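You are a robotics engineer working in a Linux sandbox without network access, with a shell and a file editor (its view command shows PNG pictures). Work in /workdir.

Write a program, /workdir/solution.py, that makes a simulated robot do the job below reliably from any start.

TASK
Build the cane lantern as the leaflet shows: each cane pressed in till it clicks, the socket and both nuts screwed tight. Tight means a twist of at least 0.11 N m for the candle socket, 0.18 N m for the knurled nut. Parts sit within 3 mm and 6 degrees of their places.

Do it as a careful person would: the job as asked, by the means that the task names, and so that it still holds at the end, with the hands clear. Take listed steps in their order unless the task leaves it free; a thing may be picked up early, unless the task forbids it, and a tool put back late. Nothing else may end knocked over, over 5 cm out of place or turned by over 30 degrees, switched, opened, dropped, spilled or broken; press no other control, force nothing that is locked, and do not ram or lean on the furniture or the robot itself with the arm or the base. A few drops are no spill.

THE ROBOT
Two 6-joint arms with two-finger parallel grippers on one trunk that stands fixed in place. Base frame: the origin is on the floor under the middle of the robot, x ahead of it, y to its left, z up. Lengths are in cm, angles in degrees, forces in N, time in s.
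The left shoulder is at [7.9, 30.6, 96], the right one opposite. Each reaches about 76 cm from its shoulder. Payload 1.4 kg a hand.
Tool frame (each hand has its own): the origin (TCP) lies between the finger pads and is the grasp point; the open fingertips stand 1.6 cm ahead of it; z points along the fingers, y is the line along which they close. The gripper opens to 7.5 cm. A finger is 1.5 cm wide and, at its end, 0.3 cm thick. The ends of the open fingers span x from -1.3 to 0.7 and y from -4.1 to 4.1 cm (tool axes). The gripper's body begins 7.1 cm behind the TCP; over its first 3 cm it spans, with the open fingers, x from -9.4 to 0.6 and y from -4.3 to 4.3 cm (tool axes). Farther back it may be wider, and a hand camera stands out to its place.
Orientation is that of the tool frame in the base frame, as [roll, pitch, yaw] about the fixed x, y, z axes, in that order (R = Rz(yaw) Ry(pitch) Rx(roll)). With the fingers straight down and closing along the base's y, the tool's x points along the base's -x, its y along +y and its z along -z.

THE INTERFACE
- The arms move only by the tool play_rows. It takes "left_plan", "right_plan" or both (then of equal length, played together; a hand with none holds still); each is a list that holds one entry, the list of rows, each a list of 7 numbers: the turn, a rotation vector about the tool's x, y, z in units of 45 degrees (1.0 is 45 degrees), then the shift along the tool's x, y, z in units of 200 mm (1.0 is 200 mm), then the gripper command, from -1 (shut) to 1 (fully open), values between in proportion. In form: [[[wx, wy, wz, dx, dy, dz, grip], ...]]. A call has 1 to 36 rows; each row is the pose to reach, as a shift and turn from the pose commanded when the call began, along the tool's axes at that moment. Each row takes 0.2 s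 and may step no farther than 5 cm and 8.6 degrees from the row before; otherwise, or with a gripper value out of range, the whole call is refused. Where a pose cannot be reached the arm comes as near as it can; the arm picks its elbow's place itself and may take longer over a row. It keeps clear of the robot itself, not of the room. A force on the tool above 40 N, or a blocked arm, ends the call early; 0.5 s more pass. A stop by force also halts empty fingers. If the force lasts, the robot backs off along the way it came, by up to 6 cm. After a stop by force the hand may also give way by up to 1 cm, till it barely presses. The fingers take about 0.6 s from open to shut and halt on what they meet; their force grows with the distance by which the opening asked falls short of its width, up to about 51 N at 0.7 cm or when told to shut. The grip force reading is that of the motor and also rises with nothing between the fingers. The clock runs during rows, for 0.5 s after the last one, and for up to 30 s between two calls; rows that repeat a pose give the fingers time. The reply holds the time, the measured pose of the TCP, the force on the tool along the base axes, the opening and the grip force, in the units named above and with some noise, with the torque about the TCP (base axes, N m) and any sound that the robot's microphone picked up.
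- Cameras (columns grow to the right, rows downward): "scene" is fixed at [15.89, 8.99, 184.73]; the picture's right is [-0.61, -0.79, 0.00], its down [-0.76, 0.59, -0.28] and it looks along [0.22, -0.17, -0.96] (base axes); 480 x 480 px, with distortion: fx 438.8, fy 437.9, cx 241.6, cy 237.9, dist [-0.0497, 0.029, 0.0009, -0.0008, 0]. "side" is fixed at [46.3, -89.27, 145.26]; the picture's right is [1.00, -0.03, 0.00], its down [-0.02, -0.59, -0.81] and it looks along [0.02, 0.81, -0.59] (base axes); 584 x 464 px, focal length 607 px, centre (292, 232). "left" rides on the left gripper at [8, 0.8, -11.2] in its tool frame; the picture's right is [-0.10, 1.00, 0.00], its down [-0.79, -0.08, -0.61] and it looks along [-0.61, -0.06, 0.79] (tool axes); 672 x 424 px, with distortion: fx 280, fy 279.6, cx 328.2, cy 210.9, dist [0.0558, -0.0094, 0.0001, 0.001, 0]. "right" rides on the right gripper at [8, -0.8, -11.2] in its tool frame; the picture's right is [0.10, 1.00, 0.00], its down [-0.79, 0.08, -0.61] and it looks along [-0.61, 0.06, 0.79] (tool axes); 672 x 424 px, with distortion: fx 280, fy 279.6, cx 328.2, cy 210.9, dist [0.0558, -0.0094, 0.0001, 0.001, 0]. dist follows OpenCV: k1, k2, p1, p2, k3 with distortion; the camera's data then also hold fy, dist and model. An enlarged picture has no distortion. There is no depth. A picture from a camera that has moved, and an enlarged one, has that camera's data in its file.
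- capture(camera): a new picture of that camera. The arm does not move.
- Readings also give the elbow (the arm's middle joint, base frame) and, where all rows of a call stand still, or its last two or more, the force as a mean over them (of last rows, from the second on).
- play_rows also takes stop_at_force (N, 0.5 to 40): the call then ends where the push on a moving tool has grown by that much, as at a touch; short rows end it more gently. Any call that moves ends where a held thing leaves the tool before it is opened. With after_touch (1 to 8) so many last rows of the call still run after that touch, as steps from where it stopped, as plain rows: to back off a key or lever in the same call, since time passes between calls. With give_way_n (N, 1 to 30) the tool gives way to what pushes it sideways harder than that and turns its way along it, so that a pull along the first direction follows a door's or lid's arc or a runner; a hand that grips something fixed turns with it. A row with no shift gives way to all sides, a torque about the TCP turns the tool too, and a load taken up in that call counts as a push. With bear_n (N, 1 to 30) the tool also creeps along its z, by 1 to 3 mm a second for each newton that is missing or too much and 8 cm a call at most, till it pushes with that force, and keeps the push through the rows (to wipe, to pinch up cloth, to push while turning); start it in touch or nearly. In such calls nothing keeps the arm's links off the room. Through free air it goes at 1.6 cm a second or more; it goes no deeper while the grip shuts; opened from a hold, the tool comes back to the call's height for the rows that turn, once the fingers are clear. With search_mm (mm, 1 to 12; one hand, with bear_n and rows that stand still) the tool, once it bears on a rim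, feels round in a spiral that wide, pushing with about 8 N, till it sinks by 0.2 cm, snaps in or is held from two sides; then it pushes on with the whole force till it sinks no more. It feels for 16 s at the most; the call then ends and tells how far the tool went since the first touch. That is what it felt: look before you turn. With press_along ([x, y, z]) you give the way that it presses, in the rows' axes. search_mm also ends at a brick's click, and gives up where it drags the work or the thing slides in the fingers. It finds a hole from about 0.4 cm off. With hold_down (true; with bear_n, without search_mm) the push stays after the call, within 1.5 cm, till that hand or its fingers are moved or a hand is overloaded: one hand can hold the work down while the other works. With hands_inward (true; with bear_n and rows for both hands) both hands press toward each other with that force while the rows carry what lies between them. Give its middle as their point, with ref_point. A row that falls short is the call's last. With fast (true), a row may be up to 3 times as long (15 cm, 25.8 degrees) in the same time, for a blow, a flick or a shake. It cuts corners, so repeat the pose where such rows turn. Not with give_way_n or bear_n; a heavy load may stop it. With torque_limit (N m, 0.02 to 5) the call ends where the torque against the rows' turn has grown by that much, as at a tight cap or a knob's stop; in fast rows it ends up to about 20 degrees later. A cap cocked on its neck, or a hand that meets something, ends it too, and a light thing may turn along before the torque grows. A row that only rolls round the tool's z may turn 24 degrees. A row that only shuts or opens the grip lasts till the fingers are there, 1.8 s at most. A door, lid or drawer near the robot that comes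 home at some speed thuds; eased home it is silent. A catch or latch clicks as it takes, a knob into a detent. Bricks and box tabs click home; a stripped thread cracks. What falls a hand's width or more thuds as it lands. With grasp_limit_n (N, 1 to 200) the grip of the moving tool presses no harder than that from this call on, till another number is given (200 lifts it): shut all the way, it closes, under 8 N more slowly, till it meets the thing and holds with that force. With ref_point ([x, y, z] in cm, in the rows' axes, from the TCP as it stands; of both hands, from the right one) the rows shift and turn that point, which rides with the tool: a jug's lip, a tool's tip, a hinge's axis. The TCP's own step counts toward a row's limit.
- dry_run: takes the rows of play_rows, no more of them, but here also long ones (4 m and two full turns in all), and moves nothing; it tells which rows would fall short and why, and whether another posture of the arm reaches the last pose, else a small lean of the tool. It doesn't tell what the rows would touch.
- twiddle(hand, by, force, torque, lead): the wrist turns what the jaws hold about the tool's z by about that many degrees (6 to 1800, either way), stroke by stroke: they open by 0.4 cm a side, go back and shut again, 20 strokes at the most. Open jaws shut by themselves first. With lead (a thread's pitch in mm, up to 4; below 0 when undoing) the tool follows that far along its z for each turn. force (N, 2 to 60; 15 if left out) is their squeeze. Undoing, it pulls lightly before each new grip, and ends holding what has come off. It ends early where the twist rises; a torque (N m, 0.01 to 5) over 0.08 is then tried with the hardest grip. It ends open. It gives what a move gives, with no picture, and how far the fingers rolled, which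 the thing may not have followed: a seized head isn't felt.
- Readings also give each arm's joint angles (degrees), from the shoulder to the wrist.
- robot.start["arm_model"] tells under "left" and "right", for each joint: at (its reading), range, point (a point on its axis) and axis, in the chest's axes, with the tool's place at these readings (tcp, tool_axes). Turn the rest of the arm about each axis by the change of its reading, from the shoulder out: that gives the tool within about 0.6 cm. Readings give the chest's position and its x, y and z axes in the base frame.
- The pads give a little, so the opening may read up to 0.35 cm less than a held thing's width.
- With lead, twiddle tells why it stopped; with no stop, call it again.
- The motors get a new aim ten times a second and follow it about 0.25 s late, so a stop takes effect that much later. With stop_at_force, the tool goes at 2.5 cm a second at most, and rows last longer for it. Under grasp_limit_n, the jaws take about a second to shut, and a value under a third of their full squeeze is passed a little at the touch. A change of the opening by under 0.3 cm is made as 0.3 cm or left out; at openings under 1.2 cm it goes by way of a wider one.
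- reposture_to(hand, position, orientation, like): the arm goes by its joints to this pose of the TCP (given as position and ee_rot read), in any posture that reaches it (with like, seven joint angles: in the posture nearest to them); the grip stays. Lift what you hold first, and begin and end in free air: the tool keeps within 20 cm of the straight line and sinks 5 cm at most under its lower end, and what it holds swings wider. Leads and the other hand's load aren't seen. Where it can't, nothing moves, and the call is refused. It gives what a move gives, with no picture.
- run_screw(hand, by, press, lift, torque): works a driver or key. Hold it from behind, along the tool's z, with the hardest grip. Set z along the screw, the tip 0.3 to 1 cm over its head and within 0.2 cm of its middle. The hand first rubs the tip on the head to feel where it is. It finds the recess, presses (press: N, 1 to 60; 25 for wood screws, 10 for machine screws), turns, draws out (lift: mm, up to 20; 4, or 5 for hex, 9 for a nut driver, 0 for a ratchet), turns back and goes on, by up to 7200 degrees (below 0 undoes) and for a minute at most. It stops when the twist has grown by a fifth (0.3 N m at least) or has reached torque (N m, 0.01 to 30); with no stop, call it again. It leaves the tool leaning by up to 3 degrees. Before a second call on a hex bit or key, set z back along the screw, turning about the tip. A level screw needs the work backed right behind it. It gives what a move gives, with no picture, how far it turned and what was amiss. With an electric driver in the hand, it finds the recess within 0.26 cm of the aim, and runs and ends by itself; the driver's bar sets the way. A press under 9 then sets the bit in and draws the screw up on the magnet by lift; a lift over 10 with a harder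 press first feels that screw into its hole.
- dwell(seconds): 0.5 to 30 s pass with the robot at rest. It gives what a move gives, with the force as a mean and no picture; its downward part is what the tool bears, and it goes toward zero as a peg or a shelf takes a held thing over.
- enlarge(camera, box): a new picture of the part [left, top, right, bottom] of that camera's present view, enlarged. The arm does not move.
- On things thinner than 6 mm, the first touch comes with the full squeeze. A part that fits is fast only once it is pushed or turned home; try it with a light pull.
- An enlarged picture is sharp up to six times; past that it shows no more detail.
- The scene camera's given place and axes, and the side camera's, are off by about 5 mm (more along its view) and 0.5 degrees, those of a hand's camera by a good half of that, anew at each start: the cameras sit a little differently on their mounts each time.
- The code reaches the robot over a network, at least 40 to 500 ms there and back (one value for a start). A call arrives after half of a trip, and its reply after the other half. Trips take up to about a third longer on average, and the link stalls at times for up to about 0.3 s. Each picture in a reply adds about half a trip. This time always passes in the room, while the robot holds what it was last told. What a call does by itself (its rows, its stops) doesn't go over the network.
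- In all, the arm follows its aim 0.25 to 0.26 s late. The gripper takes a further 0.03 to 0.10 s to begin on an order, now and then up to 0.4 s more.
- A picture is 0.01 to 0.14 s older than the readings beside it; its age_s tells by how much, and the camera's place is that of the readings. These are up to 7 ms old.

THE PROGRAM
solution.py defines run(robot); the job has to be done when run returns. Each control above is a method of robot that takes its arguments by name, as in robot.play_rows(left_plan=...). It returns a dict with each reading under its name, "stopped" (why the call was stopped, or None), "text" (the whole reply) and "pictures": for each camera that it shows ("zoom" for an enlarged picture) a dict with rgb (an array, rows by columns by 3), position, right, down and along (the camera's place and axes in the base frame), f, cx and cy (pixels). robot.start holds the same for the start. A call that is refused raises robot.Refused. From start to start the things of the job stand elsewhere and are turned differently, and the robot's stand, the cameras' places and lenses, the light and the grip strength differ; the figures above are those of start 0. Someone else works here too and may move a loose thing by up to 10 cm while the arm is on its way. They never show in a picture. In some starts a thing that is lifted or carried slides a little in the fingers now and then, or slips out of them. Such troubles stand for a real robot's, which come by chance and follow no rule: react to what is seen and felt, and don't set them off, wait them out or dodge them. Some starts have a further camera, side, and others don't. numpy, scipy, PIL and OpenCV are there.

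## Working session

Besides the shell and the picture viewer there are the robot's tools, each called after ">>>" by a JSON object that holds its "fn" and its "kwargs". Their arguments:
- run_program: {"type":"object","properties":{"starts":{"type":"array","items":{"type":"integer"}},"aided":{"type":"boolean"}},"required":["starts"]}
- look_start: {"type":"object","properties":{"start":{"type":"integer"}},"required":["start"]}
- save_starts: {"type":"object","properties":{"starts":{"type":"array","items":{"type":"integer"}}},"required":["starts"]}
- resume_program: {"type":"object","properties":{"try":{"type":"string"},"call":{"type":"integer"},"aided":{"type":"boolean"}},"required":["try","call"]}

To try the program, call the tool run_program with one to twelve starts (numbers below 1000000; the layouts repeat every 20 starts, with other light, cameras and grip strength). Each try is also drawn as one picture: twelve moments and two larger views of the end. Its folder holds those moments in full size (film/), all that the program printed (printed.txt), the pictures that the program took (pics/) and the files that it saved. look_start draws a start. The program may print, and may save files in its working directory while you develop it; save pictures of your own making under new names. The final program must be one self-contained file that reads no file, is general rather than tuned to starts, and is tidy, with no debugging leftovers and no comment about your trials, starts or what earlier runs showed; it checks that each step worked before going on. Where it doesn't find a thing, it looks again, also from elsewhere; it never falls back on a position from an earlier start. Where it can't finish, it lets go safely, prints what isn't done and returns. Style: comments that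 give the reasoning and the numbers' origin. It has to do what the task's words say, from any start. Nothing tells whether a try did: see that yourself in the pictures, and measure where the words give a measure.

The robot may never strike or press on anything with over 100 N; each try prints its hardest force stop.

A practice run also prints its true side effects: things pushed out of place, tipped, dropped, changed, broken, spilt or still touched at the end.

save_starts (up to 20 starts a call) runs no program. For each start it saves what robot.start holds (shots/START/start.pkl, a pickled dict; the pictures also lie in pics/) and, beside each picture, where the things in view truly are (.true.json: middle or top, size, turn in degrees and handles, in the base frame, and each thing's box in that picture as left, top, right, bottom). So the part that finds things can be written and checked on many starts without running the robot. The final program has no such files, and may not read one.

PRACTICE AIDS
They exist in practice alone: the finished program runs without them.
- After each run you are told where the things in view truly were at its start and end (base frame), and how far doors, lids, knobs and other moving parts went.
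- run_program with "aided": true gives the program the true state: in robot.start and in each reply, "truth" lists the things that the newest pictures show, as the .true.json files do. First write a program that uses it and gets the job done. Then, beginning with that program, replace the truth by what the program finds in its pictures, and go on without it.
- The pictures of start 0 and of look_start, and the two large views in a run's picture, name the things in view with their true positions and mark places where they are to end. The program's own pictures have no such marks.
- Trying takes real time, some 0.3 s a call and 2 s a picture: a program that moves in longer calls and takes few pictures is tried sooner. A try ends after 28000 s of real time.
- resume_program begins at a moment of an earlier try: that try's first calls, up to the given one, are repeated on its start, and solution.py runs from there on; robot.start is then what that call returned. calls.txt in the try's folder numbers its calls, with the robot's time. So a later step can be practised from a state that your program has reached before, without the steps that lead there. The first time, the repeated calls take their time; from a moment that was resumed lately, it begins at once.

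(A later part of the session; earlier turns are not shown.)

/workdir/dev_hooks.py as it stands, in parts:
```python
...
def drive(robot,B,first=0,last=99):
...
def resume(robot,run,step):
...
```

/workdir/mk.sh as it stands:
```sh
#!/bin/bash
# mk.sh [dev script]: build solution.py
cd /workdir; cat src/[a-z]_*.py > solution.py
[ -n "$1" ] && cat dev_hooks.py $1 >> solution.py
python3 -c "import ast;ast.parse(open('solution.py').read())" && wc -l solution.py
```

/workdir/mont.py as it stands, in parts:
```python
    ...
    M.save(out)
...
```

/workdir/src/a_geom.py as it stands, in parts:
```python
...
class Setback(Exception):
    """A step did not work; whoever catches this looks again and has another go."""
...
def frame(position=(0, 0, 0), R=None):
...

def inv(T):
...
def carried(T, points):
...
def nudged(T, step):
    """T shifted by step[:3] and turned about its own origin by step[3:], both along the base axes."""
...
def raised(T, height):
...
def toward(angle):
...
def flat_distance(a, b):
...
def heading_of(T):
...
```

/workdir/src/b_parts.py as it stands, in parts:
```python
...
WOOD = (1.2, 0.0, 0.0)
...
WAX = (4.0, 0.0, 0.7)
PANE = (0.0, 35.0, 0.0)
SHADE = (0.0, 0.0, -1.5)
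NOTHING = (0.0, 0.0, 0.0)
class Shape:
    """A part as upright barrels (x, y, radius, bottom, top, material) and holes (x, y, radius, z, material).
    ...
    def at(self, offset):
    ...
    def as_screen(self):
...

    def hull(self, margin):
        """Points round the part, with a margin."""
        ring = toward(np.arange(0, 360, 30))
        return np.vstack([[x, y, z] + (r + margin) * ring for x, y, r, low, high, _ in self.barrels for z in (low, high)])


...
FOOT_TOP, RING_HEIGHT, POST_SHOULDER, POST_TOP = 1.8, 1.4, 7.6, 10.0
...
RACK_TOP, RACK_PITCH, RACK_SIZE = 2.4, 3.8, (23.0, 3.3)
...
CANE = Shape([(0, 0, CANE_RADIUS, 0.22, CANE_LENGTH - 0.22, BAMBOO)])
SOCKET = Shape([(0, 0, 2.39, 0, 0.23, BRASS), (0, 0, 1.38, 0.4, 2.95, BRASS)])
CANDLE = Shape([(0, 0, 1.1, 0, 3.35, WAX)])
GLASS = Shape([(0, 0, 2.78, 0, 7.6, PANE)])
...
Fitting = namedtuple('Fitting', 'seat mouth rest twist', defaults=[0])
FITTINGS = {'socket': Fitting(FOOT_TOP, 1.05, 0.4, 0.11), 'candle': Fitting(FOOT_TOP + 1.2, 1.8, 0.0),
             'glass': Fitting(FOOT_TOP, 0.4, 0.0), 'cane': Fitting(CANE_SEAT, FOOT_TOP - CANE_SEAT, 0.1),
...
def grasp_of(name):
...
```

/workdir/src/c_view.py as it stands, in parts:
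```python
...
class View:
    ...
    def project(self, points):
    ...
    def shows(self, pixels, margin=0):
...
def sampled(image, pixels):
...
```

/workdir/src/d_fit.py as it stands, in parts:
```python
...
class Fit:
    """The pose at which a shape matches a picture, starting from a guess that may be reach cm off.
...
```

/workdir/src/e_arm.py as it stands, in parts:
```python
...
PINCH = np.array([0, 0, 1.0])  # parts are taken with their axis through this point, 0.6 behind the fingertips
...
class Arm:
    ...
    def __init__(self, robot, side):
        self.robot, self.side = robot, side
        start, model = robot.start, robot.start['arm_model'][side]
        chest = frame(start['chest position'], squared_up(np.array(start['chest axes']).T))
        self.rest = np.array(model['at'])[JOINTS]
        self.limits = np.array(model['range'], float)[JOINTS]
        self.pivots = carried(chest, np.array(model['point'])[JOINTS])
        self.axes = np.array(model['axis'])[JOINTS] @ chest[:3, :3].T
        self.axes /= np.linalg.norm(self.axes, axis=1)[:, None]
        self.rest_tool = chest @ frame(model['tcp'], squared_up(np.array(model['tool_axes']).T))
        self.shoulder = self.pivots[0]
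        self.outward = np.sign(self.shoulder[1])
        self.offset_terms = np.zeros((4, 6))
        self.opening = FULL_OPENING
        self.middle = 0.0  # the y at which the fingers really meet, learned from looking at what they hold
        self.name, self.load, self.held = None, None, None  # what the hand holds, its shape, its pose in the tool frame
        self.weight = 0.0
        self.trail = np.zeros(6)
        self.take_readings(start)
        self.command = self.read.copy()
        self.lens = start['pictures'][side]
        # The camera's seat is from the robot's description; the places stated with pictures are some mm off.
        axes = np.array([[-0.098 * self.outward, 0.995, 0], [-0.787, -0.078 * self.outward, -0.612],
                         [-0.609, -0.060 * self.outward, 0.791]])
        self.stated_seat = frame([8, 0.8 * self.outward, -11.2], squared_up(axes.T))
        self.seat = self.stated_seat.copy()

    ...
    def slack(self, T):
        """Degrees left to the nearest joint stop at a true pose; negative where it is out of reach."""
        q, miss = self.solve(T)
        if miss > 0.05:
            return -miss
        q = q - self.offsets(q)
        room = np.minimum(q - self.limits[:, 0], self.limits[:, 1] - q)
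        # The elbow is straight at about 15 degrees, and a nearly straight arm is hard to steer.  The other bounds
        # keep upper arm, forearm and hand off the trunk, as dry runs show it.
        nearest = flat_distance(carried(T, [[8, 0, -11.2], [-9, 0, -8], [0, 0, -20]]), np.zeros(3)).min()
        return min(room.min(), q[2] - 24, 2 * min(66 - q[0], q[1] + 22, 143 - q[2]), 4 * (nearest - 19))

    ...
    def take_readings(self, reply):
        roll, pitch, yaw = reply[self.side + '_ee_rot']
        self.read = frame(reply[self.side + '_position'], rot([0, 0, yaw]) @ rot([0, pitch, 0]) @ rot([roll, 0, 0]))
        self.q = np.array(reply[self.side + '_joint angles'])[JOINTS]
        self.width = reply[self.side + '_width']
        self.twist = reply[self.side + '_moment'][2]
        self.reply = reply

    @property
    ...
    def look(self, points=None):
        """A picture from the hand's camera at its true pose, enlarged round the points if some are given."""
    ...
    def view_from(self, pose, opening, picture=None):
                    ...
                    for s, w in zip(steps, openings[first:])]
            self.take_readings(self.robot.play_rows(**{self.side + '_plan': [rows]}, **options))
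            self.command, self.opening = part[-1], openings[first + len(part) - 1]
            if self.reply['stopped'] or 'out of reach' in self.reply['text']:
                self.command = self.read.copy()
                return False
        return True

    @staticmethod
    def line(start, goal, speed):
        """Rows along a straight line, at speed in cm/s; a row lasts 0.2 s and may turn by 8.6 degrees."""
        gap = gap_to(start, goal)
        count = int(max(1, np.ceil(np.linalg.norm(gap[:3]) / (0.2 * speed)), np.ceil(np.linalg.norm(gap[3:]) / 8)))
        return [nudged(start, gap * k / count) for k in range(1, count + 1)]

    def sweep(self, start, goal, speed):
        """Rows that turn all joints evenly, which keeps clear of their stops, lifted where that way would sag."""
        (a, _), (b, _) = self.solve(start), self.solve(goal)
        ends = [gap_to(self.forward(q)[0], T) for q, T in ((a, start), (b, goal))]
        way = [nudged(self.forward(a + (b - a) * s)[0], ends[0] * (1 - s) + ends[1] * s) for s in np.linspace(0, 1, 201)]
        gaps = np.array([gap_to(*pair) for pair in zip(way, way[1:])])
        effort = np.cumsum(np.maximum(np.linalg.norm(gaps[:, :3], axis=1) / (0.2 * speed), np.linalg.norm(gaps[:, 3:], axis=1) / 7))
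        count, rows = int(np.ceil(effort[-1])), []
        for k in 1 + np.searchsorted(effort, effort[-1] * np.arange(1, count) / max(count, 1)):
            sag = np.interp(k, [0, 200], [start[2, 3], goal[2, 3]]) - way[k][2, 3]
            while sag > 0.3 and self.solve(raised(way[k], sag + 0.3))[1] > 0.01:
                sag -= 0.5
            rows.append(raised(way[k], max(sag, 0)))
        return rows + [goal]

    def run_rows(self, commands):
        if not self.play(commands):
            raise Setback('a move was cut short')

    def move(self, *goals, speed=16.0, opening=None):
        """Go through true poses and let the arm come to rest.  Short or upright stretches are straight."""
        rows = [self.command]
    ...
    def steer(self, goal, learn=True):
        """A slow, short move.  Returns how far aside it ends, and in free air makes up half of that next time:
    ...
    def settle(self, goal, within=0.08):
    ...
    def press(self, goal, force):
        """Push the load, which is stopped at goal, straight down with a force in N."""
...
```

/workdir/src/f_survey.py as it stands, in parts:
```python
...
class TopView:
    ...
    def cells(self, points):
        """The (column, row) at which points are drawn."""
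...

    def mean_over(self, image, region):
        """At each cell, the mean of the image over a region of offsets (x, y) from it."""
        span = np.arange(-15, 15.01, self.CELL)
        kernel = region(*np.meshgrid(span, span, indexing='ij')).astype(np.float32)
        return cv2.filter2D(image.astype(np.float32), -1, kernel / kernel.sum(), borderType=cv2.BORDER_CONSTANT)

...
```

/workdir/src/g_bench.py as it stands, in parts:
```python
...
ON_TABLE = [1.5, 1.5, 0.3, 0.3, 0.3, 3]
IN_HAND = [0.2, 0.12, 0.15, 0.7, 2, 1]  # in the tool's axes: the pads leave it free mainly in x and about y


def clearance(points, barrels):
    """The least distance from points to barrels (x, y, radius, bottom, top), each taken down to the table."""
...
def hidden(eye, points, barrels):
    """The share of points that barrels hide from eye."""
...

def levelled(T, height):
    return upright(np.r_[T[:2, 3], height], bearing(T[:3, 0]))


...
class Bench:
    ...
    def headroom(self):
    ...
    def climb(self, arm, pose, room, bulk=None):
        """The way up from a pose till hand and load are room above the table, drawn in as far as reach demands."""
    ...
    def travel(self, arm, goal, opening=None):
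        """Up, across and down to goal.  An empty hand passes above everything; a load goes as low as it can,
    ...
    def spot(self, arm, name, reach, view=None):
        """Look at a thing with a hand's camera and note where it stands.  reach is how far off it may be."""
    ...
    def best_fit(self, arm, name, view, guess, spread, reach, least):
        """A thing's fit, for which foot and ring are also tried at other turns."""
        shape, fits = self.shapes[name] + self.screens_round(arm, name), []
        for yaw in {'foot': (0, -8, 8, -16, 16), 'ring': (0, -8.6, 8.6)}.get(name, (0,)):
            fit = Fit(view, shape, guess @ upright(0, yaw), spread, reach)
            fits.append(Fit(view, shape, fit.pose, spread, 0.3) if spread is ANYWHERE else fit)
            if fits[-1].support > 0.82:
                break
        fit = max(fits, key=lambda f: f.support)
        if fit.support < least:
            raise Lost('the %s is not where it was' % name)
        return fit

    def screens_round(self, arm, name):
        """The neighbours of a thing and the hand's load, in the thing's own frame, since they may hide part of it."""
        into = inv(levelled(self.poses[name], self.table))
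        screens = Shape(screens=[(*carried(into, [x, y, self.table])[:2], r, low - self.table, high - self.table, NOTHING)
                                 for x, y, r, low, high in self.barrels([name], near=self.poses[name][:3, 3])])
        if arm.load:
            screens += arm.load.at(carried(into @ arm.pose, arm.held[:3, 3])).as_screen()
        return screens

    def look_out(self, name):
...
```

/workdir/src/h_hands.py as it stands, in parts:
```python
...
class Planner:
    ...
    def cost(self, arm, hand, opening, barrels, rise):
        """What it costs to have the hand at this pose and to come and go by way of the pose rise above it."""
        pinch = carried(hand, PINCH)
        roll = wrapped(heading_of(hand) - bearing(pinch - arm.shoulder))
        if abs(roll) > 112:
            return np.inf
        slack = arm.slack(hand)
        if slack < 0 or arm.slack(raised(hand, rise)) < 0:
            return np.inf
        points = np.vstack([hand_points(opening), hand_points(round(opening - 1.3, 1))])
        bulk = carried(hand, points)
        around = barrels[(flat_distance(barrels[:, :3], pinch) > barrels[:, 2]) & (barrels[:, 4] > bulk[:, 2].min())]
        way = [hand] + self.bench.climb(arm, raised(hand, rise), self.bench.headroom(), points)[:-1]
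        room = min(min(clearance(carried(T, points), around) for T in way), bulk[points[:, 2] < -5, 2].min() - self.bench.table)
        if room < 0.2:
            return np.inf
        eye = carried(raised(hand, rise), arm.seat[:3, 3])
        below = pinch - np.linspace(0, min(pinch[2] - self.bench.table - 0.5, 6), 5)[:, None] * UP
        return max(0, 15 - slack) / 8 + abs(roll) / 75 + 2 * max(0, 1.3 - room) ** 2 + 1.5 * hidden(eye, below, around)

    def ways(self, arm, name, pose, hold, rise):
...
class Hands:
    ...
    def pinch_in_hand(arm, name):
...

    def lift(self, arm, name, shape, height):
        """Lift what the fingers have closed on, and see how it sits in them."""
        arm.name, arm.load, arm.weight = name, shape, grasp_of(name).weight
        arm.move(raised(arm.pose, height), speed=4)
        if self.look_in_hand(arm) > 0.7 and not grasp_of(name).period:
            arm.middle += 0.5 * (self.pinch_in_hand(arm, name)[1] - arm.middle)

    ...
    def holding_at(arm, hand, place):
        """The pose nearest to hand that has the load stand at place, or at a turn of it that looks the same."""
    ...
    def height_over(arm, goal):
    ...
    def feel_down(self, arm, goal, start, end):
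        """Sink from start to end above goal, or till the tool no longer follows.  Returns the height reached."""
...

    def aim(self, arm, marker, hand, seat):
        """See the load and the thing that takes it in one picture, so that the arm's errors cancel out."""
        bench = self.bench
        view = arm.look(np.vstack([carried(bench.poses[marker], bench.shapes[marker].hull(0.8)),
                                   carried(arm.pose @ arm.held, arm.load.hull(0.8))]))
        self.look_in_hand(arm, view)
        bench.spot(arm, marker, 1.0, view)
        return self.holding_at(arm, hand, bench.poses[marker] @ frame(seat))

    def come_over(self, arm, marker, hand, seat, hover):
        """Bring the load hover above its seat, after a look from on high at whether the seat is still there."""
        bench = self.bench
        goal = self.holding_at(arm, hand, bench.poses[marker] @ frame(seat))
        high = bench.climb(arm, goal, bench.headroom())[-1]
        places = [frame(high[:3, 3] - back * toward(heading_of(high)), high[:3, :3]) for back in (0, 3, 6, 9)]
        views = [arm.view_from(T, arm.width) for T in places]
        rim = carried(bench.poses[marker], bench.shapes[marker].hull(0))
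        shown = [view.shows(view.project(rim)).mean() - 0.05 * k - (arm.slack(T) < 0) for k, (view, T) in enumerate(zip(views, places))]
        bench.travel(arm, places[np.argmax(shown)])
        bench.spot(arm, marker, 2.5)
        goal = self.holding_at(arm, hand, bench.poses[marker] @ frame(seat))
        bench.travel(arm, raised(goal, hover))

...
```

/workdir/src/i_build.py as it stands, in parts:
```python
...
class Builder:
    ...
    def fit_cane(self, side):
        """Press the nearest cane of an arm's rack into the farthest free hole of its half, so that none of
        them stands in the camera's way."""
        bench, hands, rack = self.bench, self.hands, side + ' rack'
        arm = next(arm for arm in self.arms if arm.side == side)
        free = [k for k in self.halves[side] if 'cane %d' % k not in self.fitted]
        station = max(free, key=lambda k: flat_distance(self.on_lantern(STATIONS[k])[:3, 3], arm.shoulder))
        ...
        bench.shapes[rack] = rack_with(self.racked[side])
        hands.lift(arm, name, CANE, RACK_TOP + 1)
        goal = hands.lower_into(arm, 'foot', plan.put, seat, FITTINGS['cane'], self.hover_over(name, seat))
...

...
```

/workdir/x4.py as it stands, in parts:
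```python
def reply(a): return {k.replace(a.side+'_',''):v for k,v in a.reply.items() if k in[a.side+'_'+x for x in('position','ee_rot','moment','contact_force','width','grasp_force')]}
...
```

View /workdir/tmp/m.jpg

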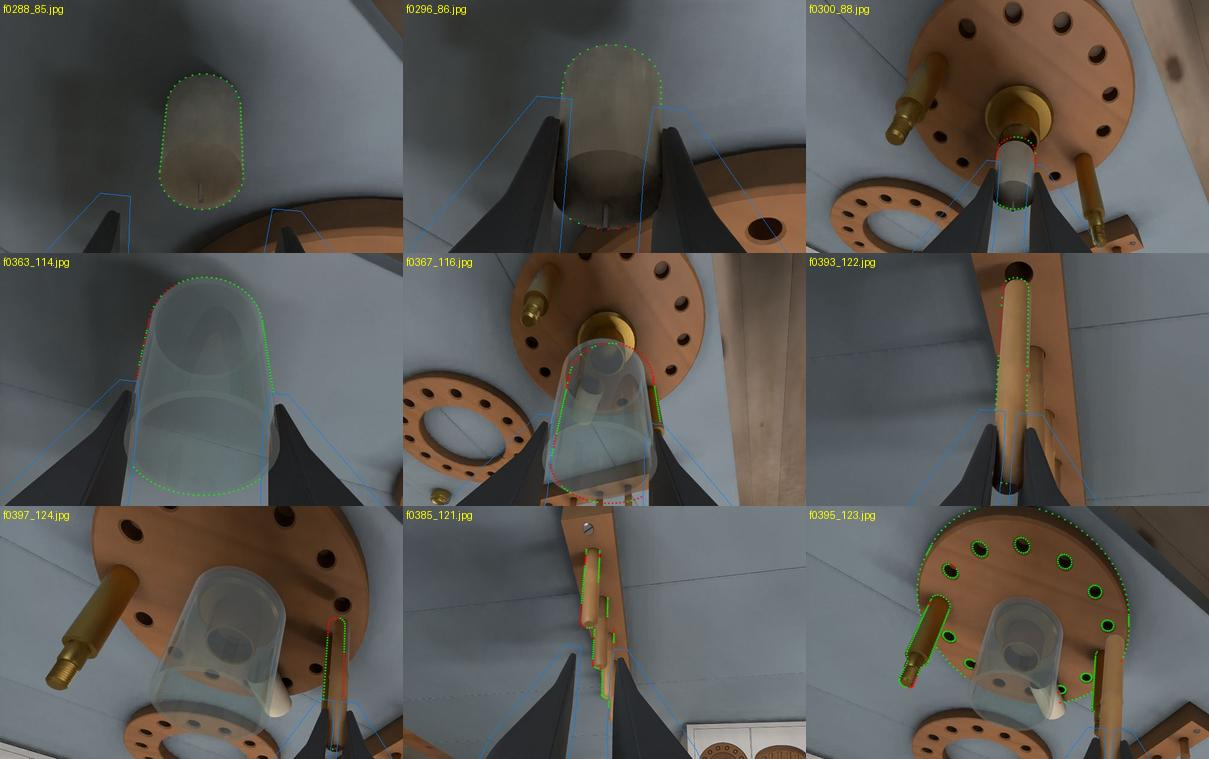

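```bash
cd /workdir && python3 - <<'EOF'
import re
def sub(path, old, new, count=1):
    s=open(path).read()
    assert old in s, (path, old[:60])
    open(path,'w').write(s.replace(old,new,count))

# ---- parts
sub('src/b_parts.py',"PANE = (0.0, 35.0, 0.0)","PANE = (-1.0, 35.0, 0.0)")
sub('src/b_parts.py',"SOCKET = Shape(","LONE_CANE = Shape([CANE.barrels[0][:5] + (WOOD,)])  # against the table this shows it more clearly\nSOCKET = Shape(")
sub('src/b_parts.py','''    def hull(self, margin):
        """Points round the part, with a margin."""
        ring = toward(np.arange(0, 360, 30))
        return np.vstack([[x, y, z] + (r + margin) * ring for x, y, r, low, high, _ in self.barrels for z in (low, high)])
''','''    def hull(self, margin, levels=2):
        """Points round the part, with a margin."""
        ring = toward(np.arange(0, 360, 30))
        return np.vstack([[x, y, z] + (r + margin) * ring
                          for x, y, r, low, high, _ in self.barrels for z in np.linspace(low, high, levels)])
''')

# ---- arm
sub('src/e_arm.py',"2 * min(66 - q[0], q[1] + 22, 143 - q[2]), 4 * (nearest - 19))","2 * min(66 - q[0], q[1] + 22, 143 - q[2] - max(q[0] - 5, 0) / 2), 4 * (nearest - 19))")
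sub('src/e_arm.py',"        self.reply = reply\n","        self.heard += reply.get('heard') or ''\n        self.reply = reply\n")
sub('src/e_arm.py',"        self.trail = np.zeros(6)\n","        self.trail = np.zeros(6)\n        self.heard = ''\n")

# ---- bench
sub('src/g_bench.py','''    def screens_round(self, arm, name):
        """The neighbours of a thing and the hand's load, in the thing's own frame, since they may hide part of it."""
        into = inv(levelled(self.poses[name], self.table))
        screens = Shape(screens=[(*carried(into, [x, y, self.table])[:2], r, low - self.table, high - self.table, NOTHING)
                                 for x, y, r, low, high in self.barrels([name], near=self.poses[name][:3, 3])])
        if arm.load:
            screens += arm.load.at(carried(into @ arm.pose, arm.held[:3, 3])).as_screen()
        return screens
''','''    def screens_round(self, pose, without=(), material=NOTHING):
        """What stands round an upright pose, as screens in its frame.  Of a part's own material, they blank its
        outline from behind as well."""
        return Shape(screens=[(*carried(inv(pose), [x, y, pose[2, 3]])[:2], r, low - pose[2, 3], high - pose[2, 3], material)
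                              for x, y, r, low, high in self.barrels(without, near=pose[:3, 3])])

    def backdrop(self, arm, near):
        """A pose of the hand close to this one in which the load is seen against bare table."""
        barrels, bulk, rim = self.barrels(near=near[:3, 3]), arm.bulk(), carried(arm.held, arm.load.hull(0.4, 5))
        lowest = carried(near, bulk)[:, 2].min() - self.table
        shifts = [np.array([x, y, room - lowest]) for x, y, room in product(range(-21, 22, 3), range(-21, 22, 3), (3, 7, 12))]
        best = (np.inf, near)
        for shift in sorted(shifts, key=np.linalg.norm):
            pose, cost = frame(near[:3, 3] + shift, near[:3, :3]), np.linalg.norm(shift) / 80
            if cost > best[0]:
                break
            eye, points = carried(pose, arm.seat[:3, 3]), carried(pose, rim)
            behind = eye + (points - eye) * (eye[2] - self.table) / np.maximum(eye[2] - points[:, 2:], 0.1)
            cost += 1 - self.top_view.bare(behind + self.scene_error).mean()
            if cost < best[0] and clearance(carried(pose, bulk), barrels) > 2:
                cost += hidden(eye, behind, barrels)
                if cost < best[0] and arm.slack(pose) > 3:
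                    best = (cost, pose)
        return best[1]
''')
sub('src/g_bench.py','''        shape, fits = self.shapes[name] + self.screens_round(arm, name), []
''','''        shape, fits = self.shapes[name] + self.screens_round(guess, [name]), []
        if arm.load:
            shape += arm.load.at(carried(inv(guess) @ arm.pose, arm.held[:3, 3])).as_screen()
''')
sub('src/g_bench.py',"leaves it free" if 0 else "IN_HAND = [0.2, 0.12, 0.15, 0.7, 2, 1]  # in the tool's axes: the pads leave it free mainly in x and about y\n",
"IN_HAND = [0.2, 0.12, 0.15, 0.7, 2, 1]  # in the tool's axes: the pads leave it free mainly in x and about y\nSLID = [0.6, 0.12, 0.6, 0.7, 8, 1]\n")
sub('src/f_survey.py','''    def mean_over(self, image, region):''','''    def bare(self, points):
        """Whether points at the table's height lie on its top and in front of the leaflet."""
        return sampled((self.top & self.likely).astype(np.float32), self.cells(points)[None])[0]

    def mean_over(self, image, region):''')

# ---- hands
s=open('src/h_hands.py').read()
a=s.index('    def lift(self'); b=s.index('    @staticmethod\n    def holding_at')
s=s[:a]+'''    @staticmethod
    def lift(arm, name, shape, height):
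        arm.name, arm.load, arm.weight = name, shape, grasp_of(name).weight
        arm.move(raised(arm.pose, height), speed=4)

    def look_in_hand(self, arm):
        """Measure how the load sits in the fingers, with a wider search if it seems to have slid.  Only the part
        of its outline that has bare table behind it is trusted."""
        guess, about = arm.pose @ arm.held, arm.pose @ frame(PINCH)
        view = arm.look(carried(guess, arm.load.hull(1.5)))
        shape = arm.load + self.bench.screens_round(levelled(guess, guess[2, 3]), material=arm.load.barrels[0][5])
        fit, wide = Fit(view, shape, guess, IN_HAND, 0.5, about), Fit(view, shape, guess, SLID, 1.5, about)
        if wide.support > max(fit.support + 0.1, 0.7):
            fit = wide
        if fit.support > 0.55:
            arm.held = inv(arm.pose) @ fit.pose
        if fit.support > 0.7 and not grasp_of(arm.name).period:
            arm.middle += 0.5 * (self.pinch_in_hand(arm, arm.name)[1] - arm.middle)
        return fit.support

'''+s[b:]
a=s.index('    def aim(self'); b=s.index('    def come_over')
s=s[:a]+'''    def aim(self, arm, marker, hand, seat):
        """The hand's pose for the load in its seat.  The camera rides with the load, so the arm's errors cancel out."""
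        self.bench.spot(arm, marker, 1.0)
        return self.holding_at(arm, hand, self.bench.poses[marker] @ frame(seat))

'''+s[b:]
a=s.index('    def come_over'); b=s.index('    @staticmethod\n    def turn')
s=s[:a]+'''    def look_ahead(self, arm, marker, hand, seat):
        """Make sure from on high that the thing that is to take the load is still there."""
        bench = self.bench
        high = bench.climb(arm, self.holding_at(arm, hand, bench.poses[marker] @ frame(seat)), bench.headroom())[-1]
        places = [frame(high[:3, 3] - back * toward(heading_of(high)), high[:3, :3]) for back in (0, 3, 6, 9)]
        views = [arm.view_from(T, arm.width) for T in places]
        rim = carried(bench.poses[marker], bench.shapes[marker].hull(0))
        shown = [view.shows(view.project(rim)).mean() - 0.05 * k - (arm.slack(T) < 0) for k, (view, T) in enumerate(zip(views, places))]
        bench.travel(arm, places[np.argmax(shown)])
        bench.spot(arm, marker, 2.5)

    def lower_into(self, arm, marker, hand, seat, fitting, hover):
        """Start the load in its seat.  Returns the hand's pose for the load right home."""
        bench, arm.heard = self.bench, ''
        self.look_ahead(arm, marker, hand, seat)
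        # Should the pictures mislead, later attempts try round about the place that they tell.  They tell
        # least along the line of sight.
        for ahead, aside in ((0, 0), (0, 0), (0.2, 0), (-0.2, 0), (0, 0.15), (0, -0.15), (0.4, 0), (-0.4, 0)):
            if aside == 0:
                bench.travel(arm, bench.backdrop(arm, raised(self.holding_at(arm, hand, bench.poses[marker] @ frame(seat)), hover)))
                self.look_in_hand(arm)
            bench.travel(arm, raised(self.holding_at(arm, hand, bench.poses[marker] @ frame(seat)), hover))
            goal = self.aim(arm, marker, hand, seat)
            arm.steer(raised(goal, hover - 0.4))
            if hover > fitting.mouth + 2:
                arm.steer(raised(goal, fitting.mouth + 1.3))
            arm.steer(raised(goal, fitting.mouth + 0.8))
            offset = ahead * toward(heading_of(goal)) + aside * toward(heading_of(goal) + 90)
            goal = nudged(self.aim(arm, marker, hand, seat), np.r_[offset, 0, 0, 0])
            arm.settle(raised(goal, fitting.mouth + 0.35))
            height = self.feel_down(arm, goal, fitting.mouth + 0.35, -0.3)
            for force in (3, 5, 5, 5):
                if height < fitting.rest + 0.1:
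                    break
                arm.press(raised(goal, height - 0.1), force)
                before, height = height, self.height_over(arm, goal)
                if force == 5 and before - height < 0.1:
                    break
            if height < fitting.rest + min(0.35, (fitting.mouth - fitting.rest) / 2):
                return goal
            arm.steer(raised(goal, height), learn=False)
            arm.move(raised(goal, hover), speed=3)
        raise Setback('the %s would not go in' % arm.name)

    @staticmethod
    def snap_in(arm, goal):
        """Press a cane home.  Its click comes at 13 to 18 N."""
        for force in (9, 13, 16, 19, 23, 28):
            if 'snap' not in arm.heard:
                arm.press(goal, force)
        arm.steer(goal, learn=False)
        return 'snap' in arm.heard

'''+s[b:]
open('src/h_hands.py','w').write(s)
sub('src/i_build.py',"hands.lift(arm, name, CANE, RACK_TOP + 1)","hands.lift(arm, name, LONE_CANE, RACK_TOP + 1)")
EOF
cat > x12.py <<'EOF'
@dev_run
def run(robot):
    B=resume(robot,'024',3)
    for a in B.arms: a.heard=''
    B.bench.shapes['glass']=GLASS
    drive(robot,B,4)
EOF
./mk.sh x12.py; grep -n "heard" runs/024_start0/log.txt | head -3; cat t23.py
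```

```text
1749 solution.py
461:[409 710s]    play_rows {'heard': 'snap'}
from lib import *
L=pickle.load(open('tmp/layouts.pkl','rb'));st=pickle.load(open('shots/0/start.pkl','rb'))
def mk(k):
    B=Builder(FakeRobot(st));b=B.bench;P,top,grid,b.others=L[k];b.poses=dict(P)
    tv=TopView.__new__(TopView);tv.top=top;tv.grid=grid;tv.table=74;tv.eye=np.array([15.9,9,184.7]);tv.likely=np.min([flat_distance(grid,a.shoulder) for a in B.arms],0)<76;b.top_view=tv
    b.look_out=lambda n:None
    out=[]
    def d(p,n): return '%s:%s%d/%.1f'%(n[0]+n[-1],p.arm.side[0],round(180-tilt_of(p.take)),p.cost)
    def take(name,plan): out.append(d(plan,name));plan.arm.name=name;del b.poses[name]
    def set_down(arm,put,place): b.poses[arm.name]=place;out.append('->(%.0f,%.0f,%.0f)'%(*place[:2,3],bearing(place[:,0])))
    B.take=take;B.hands.set_down=set_down
    return B,out
for k in map(int,sys.argv[1:]):
    t=time.time();B,out=mk(k);b=B.bench
    try:
        B.place_foot();out.append('|')
        for n in('socket','candle','glass'):
            s=B.seat_of(n);B.fetch(n,s);B.note_fitted(n,s)
        B.share_out_holes();out.append('|')
        for arm in B.arms:
            side=arm.side;rack=side+' rack'
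            for i in range(6):
                free = [k for k in B.halves[side] if 'cane %d' % k not in B.fitted]
                station = max(free, key=lambda k: flat_distance(B.on_lantern(STATIONS[k])[:3, 3], arm.shoulder))
                name, seat, place = 'cane %d' % station, B.seat_of('cane', station), min(B.racked[side])
                start = levelled(b.poses[rack], b.table) @ frame(RACK_PLACES[place])
                p = B.planner.plan(name, start, B.on_lantern(seat), 45, [arm]);out.append('%d/%.0f'%(round(180-tilt_of(p.take)),p.cost) if p else 'NONE')
                B.racked[side].remove(place);b.shapes[rack] = rack_with(B.racked[side]);B.note_fitted(name,seat)
        out.append('|')
        for n,st_ in(('ring',None),('nut 1',0),('nut 2',7)):
            s=B.seat_of(n,st_);B.fetch(n,s);B.note_fitted(n,s)
    except Setback as e: out.append('FAIL '+str(e))
    print(k,*out,'%.0fs'%(time.time()-t),flush=True)
```

>>> {"fn": "resume_program", "kwargs": {"try": "024_start0", "call": 283, "aided": true}}

```text
start 0: the program ran to its end; ended at 976 s after 262 calls; force stops 0; side effects: none; picture: runs/025_start0/film.png
truly, at the start (base frame, cm): lantern foot middle [51.2, -14.7, 79.0], turned 93.0 degrees; short candle middle [34.9, -6.6, 75.9], turned 107.0 degrees; lantern glass middle [35.3, -20.3, 77.8], turned 59.0 degrees; lantern ring middle [50.6, 6.3, 74.7], turned -74.0 degrees; candle socket middle [61.5, -27.8, 75.5], turned -55.0 degrees; lantern cane middle [39.5, 23.0, 78.7], turned -90.0 degrees; lantern cane middle [43.3, 23.0, 78.7], turned -90.0 degrees; lantern cane middle [47.1, 23.0, 78.7], turned -90.0 degrees; lantern cane middle [50.9, 23.0, 78.7], turned -90.0 degrees; lantern cane middle [54.7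, 23.0, 78.7], turned -90.0 degrees; lantern cane middle [58.5, 23.0, 78.7], turned -90.0 degrees; lantern cane middle [39.5, -39.0, 78.7], turned -90.0 degrees; lantern cane middle [43.3, -39.0, 78.7], turned -90.0 degrees; lantern cane middle [47.1, -39.0, 78.7], turned -90.0 degrees; lantern cane middle [50.9, -39.0, 78.7], turned -90.0 degrees; lantern cane middle [54.7, -39.0, 78.7], turned -90.0 degrees
truly, at the end (base frame, cm): lantern foot middle [39.0, 5.2, 79.0], turned 108.0 degrees; short candle middle [39.0, 5.2, 79.2], turned 117.0 degrees; lantern glass middle [39.0, 5.1, 79.6], turned 106.0 degrees; lantern ring middle [58.2, 9.7, 74.7], turned -74.0 degrees; candle socket middle [39.0, 5.2, 77.3], turned 43.0 degrees; lantern cane middle [39.5, 23.0, 78.7], turned -90.0 degrees; lantern cane middle [43.3, 23.0, 78.7], turned -90.0 degrees; lantern cane middle [47.1, 23.0, 78.7], turned -90.0 degrees; lantern cane middle [50.9, 23.0, 78.7], turned -90.0 degrees; lantern cane middle [54.7, 23.0, 78.7], turned -90.0 degrees; lantern cane middle [58.5, 23.0, 78.7], turned -90.0 degrees; lantern cane middle [34.7, 9.6, 78.7], turned -43.0 degrees; lantern cane middle [33.2, 7.3, 78.7], turned -20.0 degrees; lantern cane middle [32.8, 4.6, 78.7], turned -4.0 degrees; lantern cane middle [38.2, -1.0, 78.7], turned 67.0 degrees; lantern cane middle [33.7, 2.0, 78.7], turned -52.0 degrees
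```

```bash
cd /workdir && grep -E "STEP|look_in_hand|lower_into|heard|Error|Setback|Lost|stopped" runs/025_start0/log.txt | cut -c1-200 | tail -70
```

```text
[283 0s] === STEP 4 the candle
[295 548s] lower_into> right candle [40.01  4.95 80.87] heading 47 lean 10
[299 555s]   look_in_hand candle sup 1.00 [31.38 11.3  77.48] yaw 9.0 tilt 1.4 pinch [-0.04  0.    1.31] mid -0.00 TRUE [30.2, 10.9] z[77.1, 81.0] yaw 116.0 tilt 0
[314 574s]   lower_into height 0.33
[317 579s] === STEP 5 the glass
[329 602s] lower_into> right glass [40.11  4.94 82.87] heading 62 lean 10
[334 614s]   look_in_hand glass sup 0.64 [ 46.29 -15.67  77.15] yaw 46.5 tilt 0.5 pinch [-0.11  0.04  1.68] mid -0.00 TRUE [45.3, -15.6] z[77.4, 85.1] yaw 106.0 tilt 0
[348 636s]   lower_into height -0.21
[351 640s] === STEP 6 sharing
[351 640s] === STEP 7 a cane
[361 658s] lower_into> right cane 1 [35.78  9.45 82.8 ] heading 32 lean 20
[365 668s]   look_in_hand cane 1 sup 0.98 [30.04  9.67 77.32] yaw 46.5 tilt 1.3 pinch [0.13 0.01 1.64] mid 0.01 TRUE [28.8, 9.2] z[77.2, 85.4] yaw -43.0 tilt 1
[377 681s]   lower_into height 0.00
[379 686s]    play_rows {'heard': 'snap'}
[382 692s] === STEP 8 a cane
[392 710s] lower_into> right cane 2 [34.28  7.31 82.77] heading 54 lean 10
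[396 721s]   look_in_hand cane 2 sup 0.98 [31.43 10.74 77.22] yaw 68.7 tilt 0.8 pinch [0.14 0.02 1.72] mid 0.01 TRUE [30.1, 10.2] z[77.3, 85.5] yaw -20.0 tilt 0
[407 735s]   lower_into height -0.23
[410 740s]    play_rows {'heard': 'snap'}
[413 746s] === STEP 9 a cane
[423 764s] lower_into> right cane 3 [33.77  4.54 82.8 ] heading 69 lean 20
[427 773s]   look_in_hand cane 3 sup 1.00 [30.83  7.56 80.94] yaw 84.3 tilt 1.5 pinch [0.27 0.02 2.03] mid 0.02 TRUE [29.7, 7.2] z[80.7, 89.0] yaw -4.0 tilt 1
[439 786s]   lower_into height 0.05
[441 791s]    play_rows {'heard': 'snap'}
[444 797s] === STEP 10 a cane
[454 814s] lower_into> right cane 6 [39.18 -0.93 82.69] heading -216 lean 0
[458 824s]   look_in_hand cane 6 sup 1.00 [38.97 -7.24 76.61] yaw 151.5 tilt 0.7 pinch [-0.    0.    1.91] mid 0.01 TRUE [38.1, -7.1] z[76.6, 84.8] yaw 63.0 tilt 1
[470 839s]   lower_into height 0.07
[472 843s]    play_rows {'heard': 'snap'}
[475 848s] === STEP 11 a cane
[485 867s] lower_into> right cane 4 [34.49  2.03 82.77] heading 25 lean 10
[490 880s]   look_in_hand cane 4 sup 1.00 [31.67 10.81 76.77] yaw 32.2 tilt 1.5 pinch [0.12 0.01 1.86] mid 0.01 TRUE [30.3, 10.6] z[76.6, 84.8] yaw -54.0 tilt 1
[503 897s]   lower_into height -0.03
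[505 901s]    play_rows {'heard': 'snap'}
[508 907s] === STEP 12 a cane
[518 924s] lower_into> right cane 5 [36.51 -0.27 82.8 ] heading 54 lean 20
[523 935s]   look_in_hand cane 5 sup 1.00 [42.75 -8.88 77.03] yaw 61.3 tilt 0.4 pinch [0.23 0.01 2.03] mid 0.01 TRUE [38.1, -1.0] z[74.6, 82.8] yaw 67.0 tilt 0
[536 953s]   lower_into height 0.09
[538 957s]    play_rows {'heard': 'snap'}
[541 963s] === STEP 13 a cane
    log('=== STEP',i,what);D.save=i>0;step();checkpoint(B,'%02d'%i)
    raise Lost('the %s is not where it was' % name)
<run_path>.Lost: the left rack is not where it was
```

View /workdir/runs/025_start0/film.png

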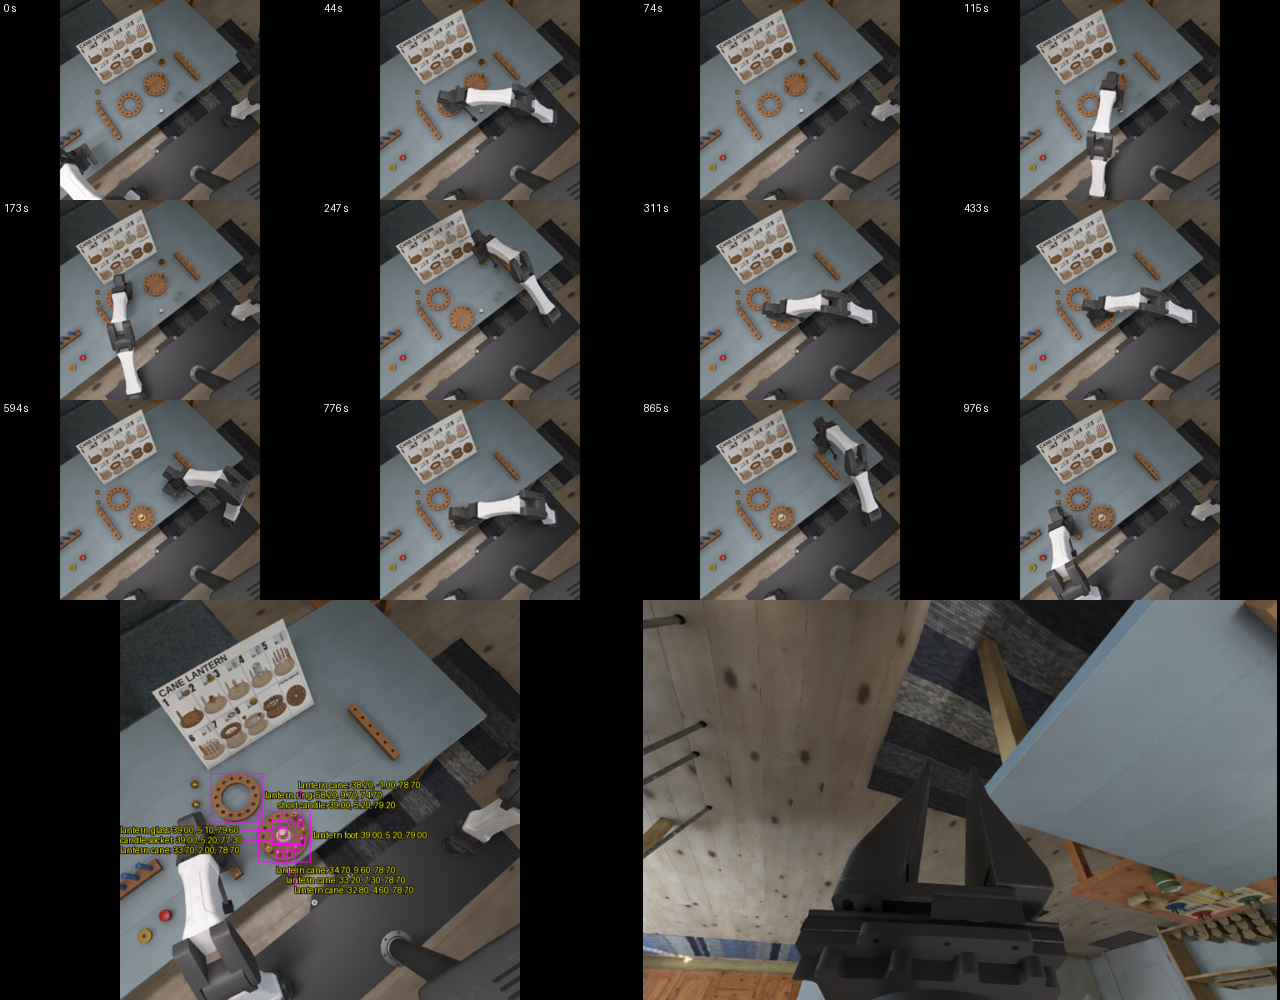

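```bash
cd /workdir && grep -A4 "STEP 13" runs/025_start0/log.txt | cut -c1-200; grep -B1 "spot right rack" runs/025_start0/log.txt | cut -c1-170; R=runs/025_start0; python3 mont.py tmp/m.jpg 2 0.9 $R/f054[45]_*.jpg $(grep -B1 "spot right rack" $R/log.txt | grep -o "f0[0-9_]*.jpg" | sed -n '1p;3p;6p' | sed "s|^|$R/|")
```

```text
[541 963s] === STEP 13 a cane
[541 963s] approach> left cane 8 [40.17 22.67 82.77] heading -15 lean 10
[545 976s]    fit f0545_77.jpg r9.9 sup 0.54 n 123 step [ 0.64  0.04 -0.27 -0.1  -0.04 -0.14]
[545 976s] Traceback (most recent call last):
  File "solution.py", line 1703, in run
[354 648s]    fit f0354_15.jpg r9.9 sup 0.70 n 132 step [-0.27 -0.79 -0.17 -0.38  0.05 -0.28]
[354 648s]   spot right rack [ 49.57 -39.92  73.82] yaw -0.3 tilt 0.4 
--
[385 700s]    fit f0385_21.jpg r9.9 sup 0.91 n 106 step [ 0.06  0.08 -0.44 -0.08 -0.03 -0.71]
[385 700s]   spot right rack [ 49.63 -39.84  73.55] yaw -1.0 tilt 0.1 
--
[416 754s]    fit f0416_27.jpg r9.9 sup 0.73 n 100 step [-0.2  -0.05 -0.28 -0.17  0.02 -0.15]
[416 754s]   spot right rack [ 49.43 -39.88  73.72] yaw -1.1 tilt 0.2 
--
[447 804s]    fit f0447_33.jpg r9.9 sup 0.92 n 147 step [-0.16  0.14 -0.16 -0.19 -0.01  0.76]
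[447 804s]   spot right rack [ 49.28 -39.74  73.83] yaw -0.4 tilt 0.2 
--
[478 857s]    fit f0478_51.jpg r9.9 sup 0.93 n 116 step [ 0.13 -0.   -0.32 -0.12  0.04 -0.41]
[478 857s]   spot right rack [ 49.41 -39.74  73.67] yaw -0.8 tilt 0.1 
--
[511 914s]    fit f0511_69.jpg r9.9 sup 0.95 n 78 step [-0.1   0.01 -0.36 -0.1   0.05  0.02]
[511 914s]   spot right rack [ 49.31 -39.73  73.63] yaw -0.8 tilt 0.1 
```

View /workdir/tmp/m.jpg

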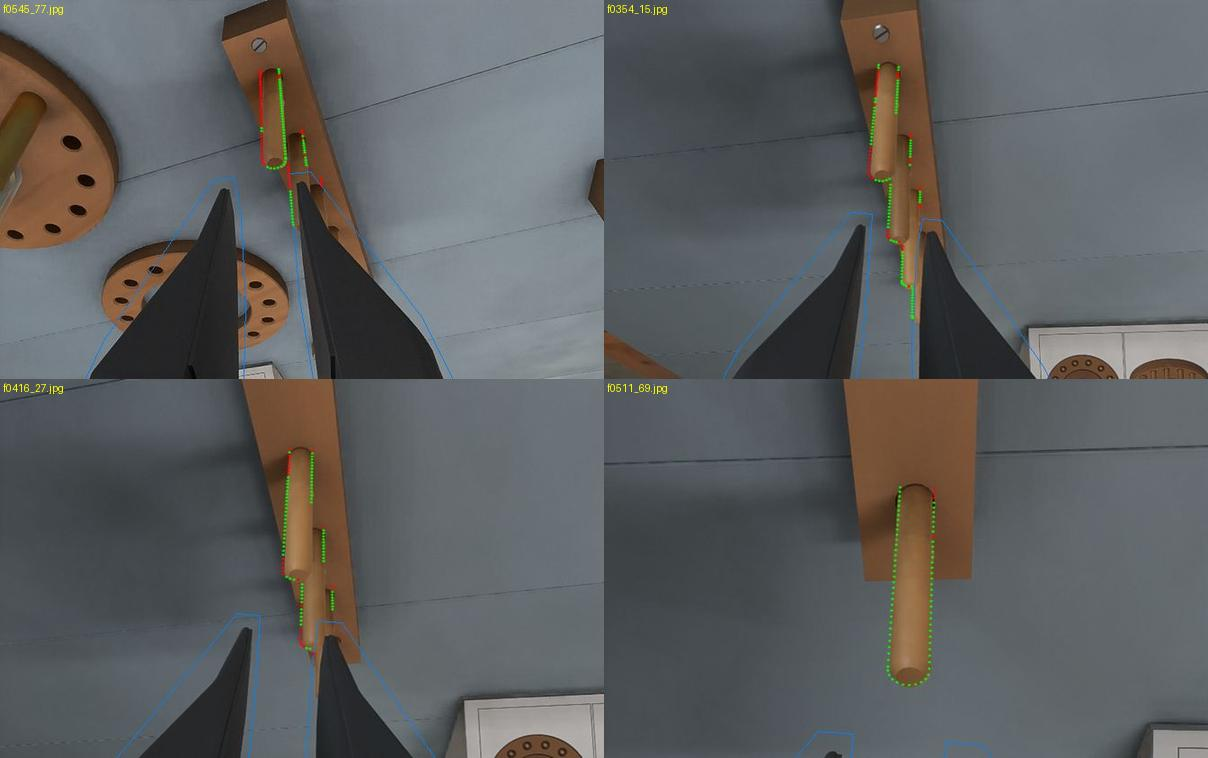

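```bash
cd /workdir && cat > ed.py <<'EOF'
def sub(path, old, new, count=1):
    s=open(path).read()
    assert old in s, (path, old[:70])
    open(path,'w').write(s.replace(old,new,count))
def between(path, a, b, new):
    s=open(path).read(); i=s.index(a); j=s.index(b,i) if b else len(s)
    open(path,'w').write(s[:i]+new+s[j:])
EOF
python3 - <<'EOF'
from ed import *
sub('src/b_parts.py',"Fitting(FOOT_TOP + 1.2, 1.8, 0.0)","Fitting(FOOT_TOP + 1.45, 1.55, 0.0)")
sub('src/g_bench.py','''def levelled(T, height):''','''def beyond(eye, points, height):
    """Where the rays from eye through points come down to a height."""
    return eye + (points - eye) * (eye[2] - height) / np.maximum(eye[2] - points[:, 2:], 0.1)


def levelled(T, height):''')
sub('src/g_bench.py','''            eye, points = carried(pose, arm.seat[:3, 3]), carried(pose, rim)
            behind = eye + (points - eye) * (eye[2] - self.table) / np.maximum(eye[2] - points[:, 2:], 0.1)
''','''            eye = carried(pose, arm.seat[:3, 3])
            behind = beyond(eye, carried(pose, rim), self.table)
''')
sub('src/h_hands.py','''        around = barrels[(flat_distance(barrels[:, :3], pinch) > barrels[:, 2]) & (barrels[:, 4] > bulk[:, 2].min())]
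''','''        beside = barrels[flat_distance(barrels[:, :3], pinch) > barrels[:, 2]]
        around = beside[beside[:, 4] > bulk[:, 2].min()]
''')
sub('src/h_hands.py','''        return max(0, 15 - slack) / 8 + abs(roll) / 75 + 2 * max(0, 1.3 - room) ** 2 + 1.5 * hidden(eye, below, around)
''','''        sight = hidden(eye, below, around) + hidden(eye, beyond(eye, below, self.bench.table), beside)
        return max(0, 15 - slack) / 8 + abs(roll) / 75 + 2 * max(0, 1.3 - room) ** 2 + sight
''')
EOF
cat > x12.py <<'EOF'
@dev_run
def run(robot):
    B=resume(robot,'025',12)
    drive(robot,B,13)
EOF
./mk.sh x12.py; grep CHECKPOINT runs/025_start0/log.txt | tail -1; tail -3 runs/025_start0/calls.txt
```

```text
1754 solution.py
[541 963s] CHECKPOINT 12 call 541
543 974.2 s play_rows
544 975.7 s play_rows
545 975.9 s enlarge
```

>>> {"fn": "resume_program", "kwargs": {"try": "025_start0", "call": 541, "aided": true}}

```text
start 0: the program ran to its end; ended at 1251 s after 174 calls; force stops 0; side effects: none; picture: runs/026_start0/film.png
truly, at the start (base frame, cm): lantern foot middle [51.2, -14.7, 79.0], turned 93.0 degrees; short candle middle [34.9, -6.6, 75.9], turned 107.0 degrees; lantern glass middle [35.3, -20.3, 77.8], turned 59.0 degrees; lantern ring middle [50.6, 6.3, 74.7], turned -74.0 degrees; candle socket middle [61.5, -27.8, 75.5], turned -55.0 degrees; lantern cane middle [39.5, 23.0, 78.7], turned -90.0 degrees; lantern cane middle [43.3, 23.0, 78.7], turned -90.0 degrees; lantern cane middle [47.1, 23.0, 78.7], turned -90.0 degrees; lantern cane middle [50.9, 23.0, 78.7], turned -90.0 degrees; lantern cane middle [54.7, 23.0, 78.7], turned -90.0 degrees; lantern cane middle [58.5, 23.0, 78.7], turned -90.0 degrees; lantern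 cane middle [39.5, -39.0, 78.7], turned -90.0 degrees; lantern cane middle [43.3, -39.0, 78.7], turned -90.0 degrees; lantern cane middle [47.1, -39.0, 78.7], turned -90.0 degrees; lantern cane middle [50.9, -39.0, 78.7], turned -90.0 degrees; lantern cane middle [54.7, -39.0, 78.7], turned -90.0 degrees
truly, at the end (base frame, cm): lantern foot middle [39.0, 5.1, 79.0], turned 108.0 degrees; short candle middle [39.0, 5.1, 79.2], turned 117.0 degrees; lantern glass middle [39.0, 5.1, 79.6], turned 106.0 degrees; lantern ring middle [58.2, 9.7, 74.7], turned -74.0 degrees; candle socket middle [39.0, 5.1, 77.3], turned 43.0 degrees; lantern cane middle [43.3, 0.7, 78.7], turned -39.0 degrees; lantern cane middle [44.8, 3.0, 78.7], turned -18.0 degrees; lantern cane middle [45.2, 5.7, 78.7], turned 31.0 degrees; lantern cane middle [44.3, 8.3, 78.7], turned -118.0 degrees; lantern cane middle [42.4, 10.3, 78.7], turned -74.0 degrees; lantern cane middle [58.5, 23.0, 78.7], turned -90.0 degrees; lantern cane middle [34.7, 9.6, 78.7], turned -43.0 degrees; lantern cane middle [33.2, 7.3, 78.7], turned -20.0 degrees; lantern cane middle [32.8, 4.6, 78.7], turned -4.0 degrees; lantern cane middle [38.2, -1.0, 78.7], turned 67.0 degrees; lantern cane middle [33.7, 2.0, 78.7], turned -52.0 degrees
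```

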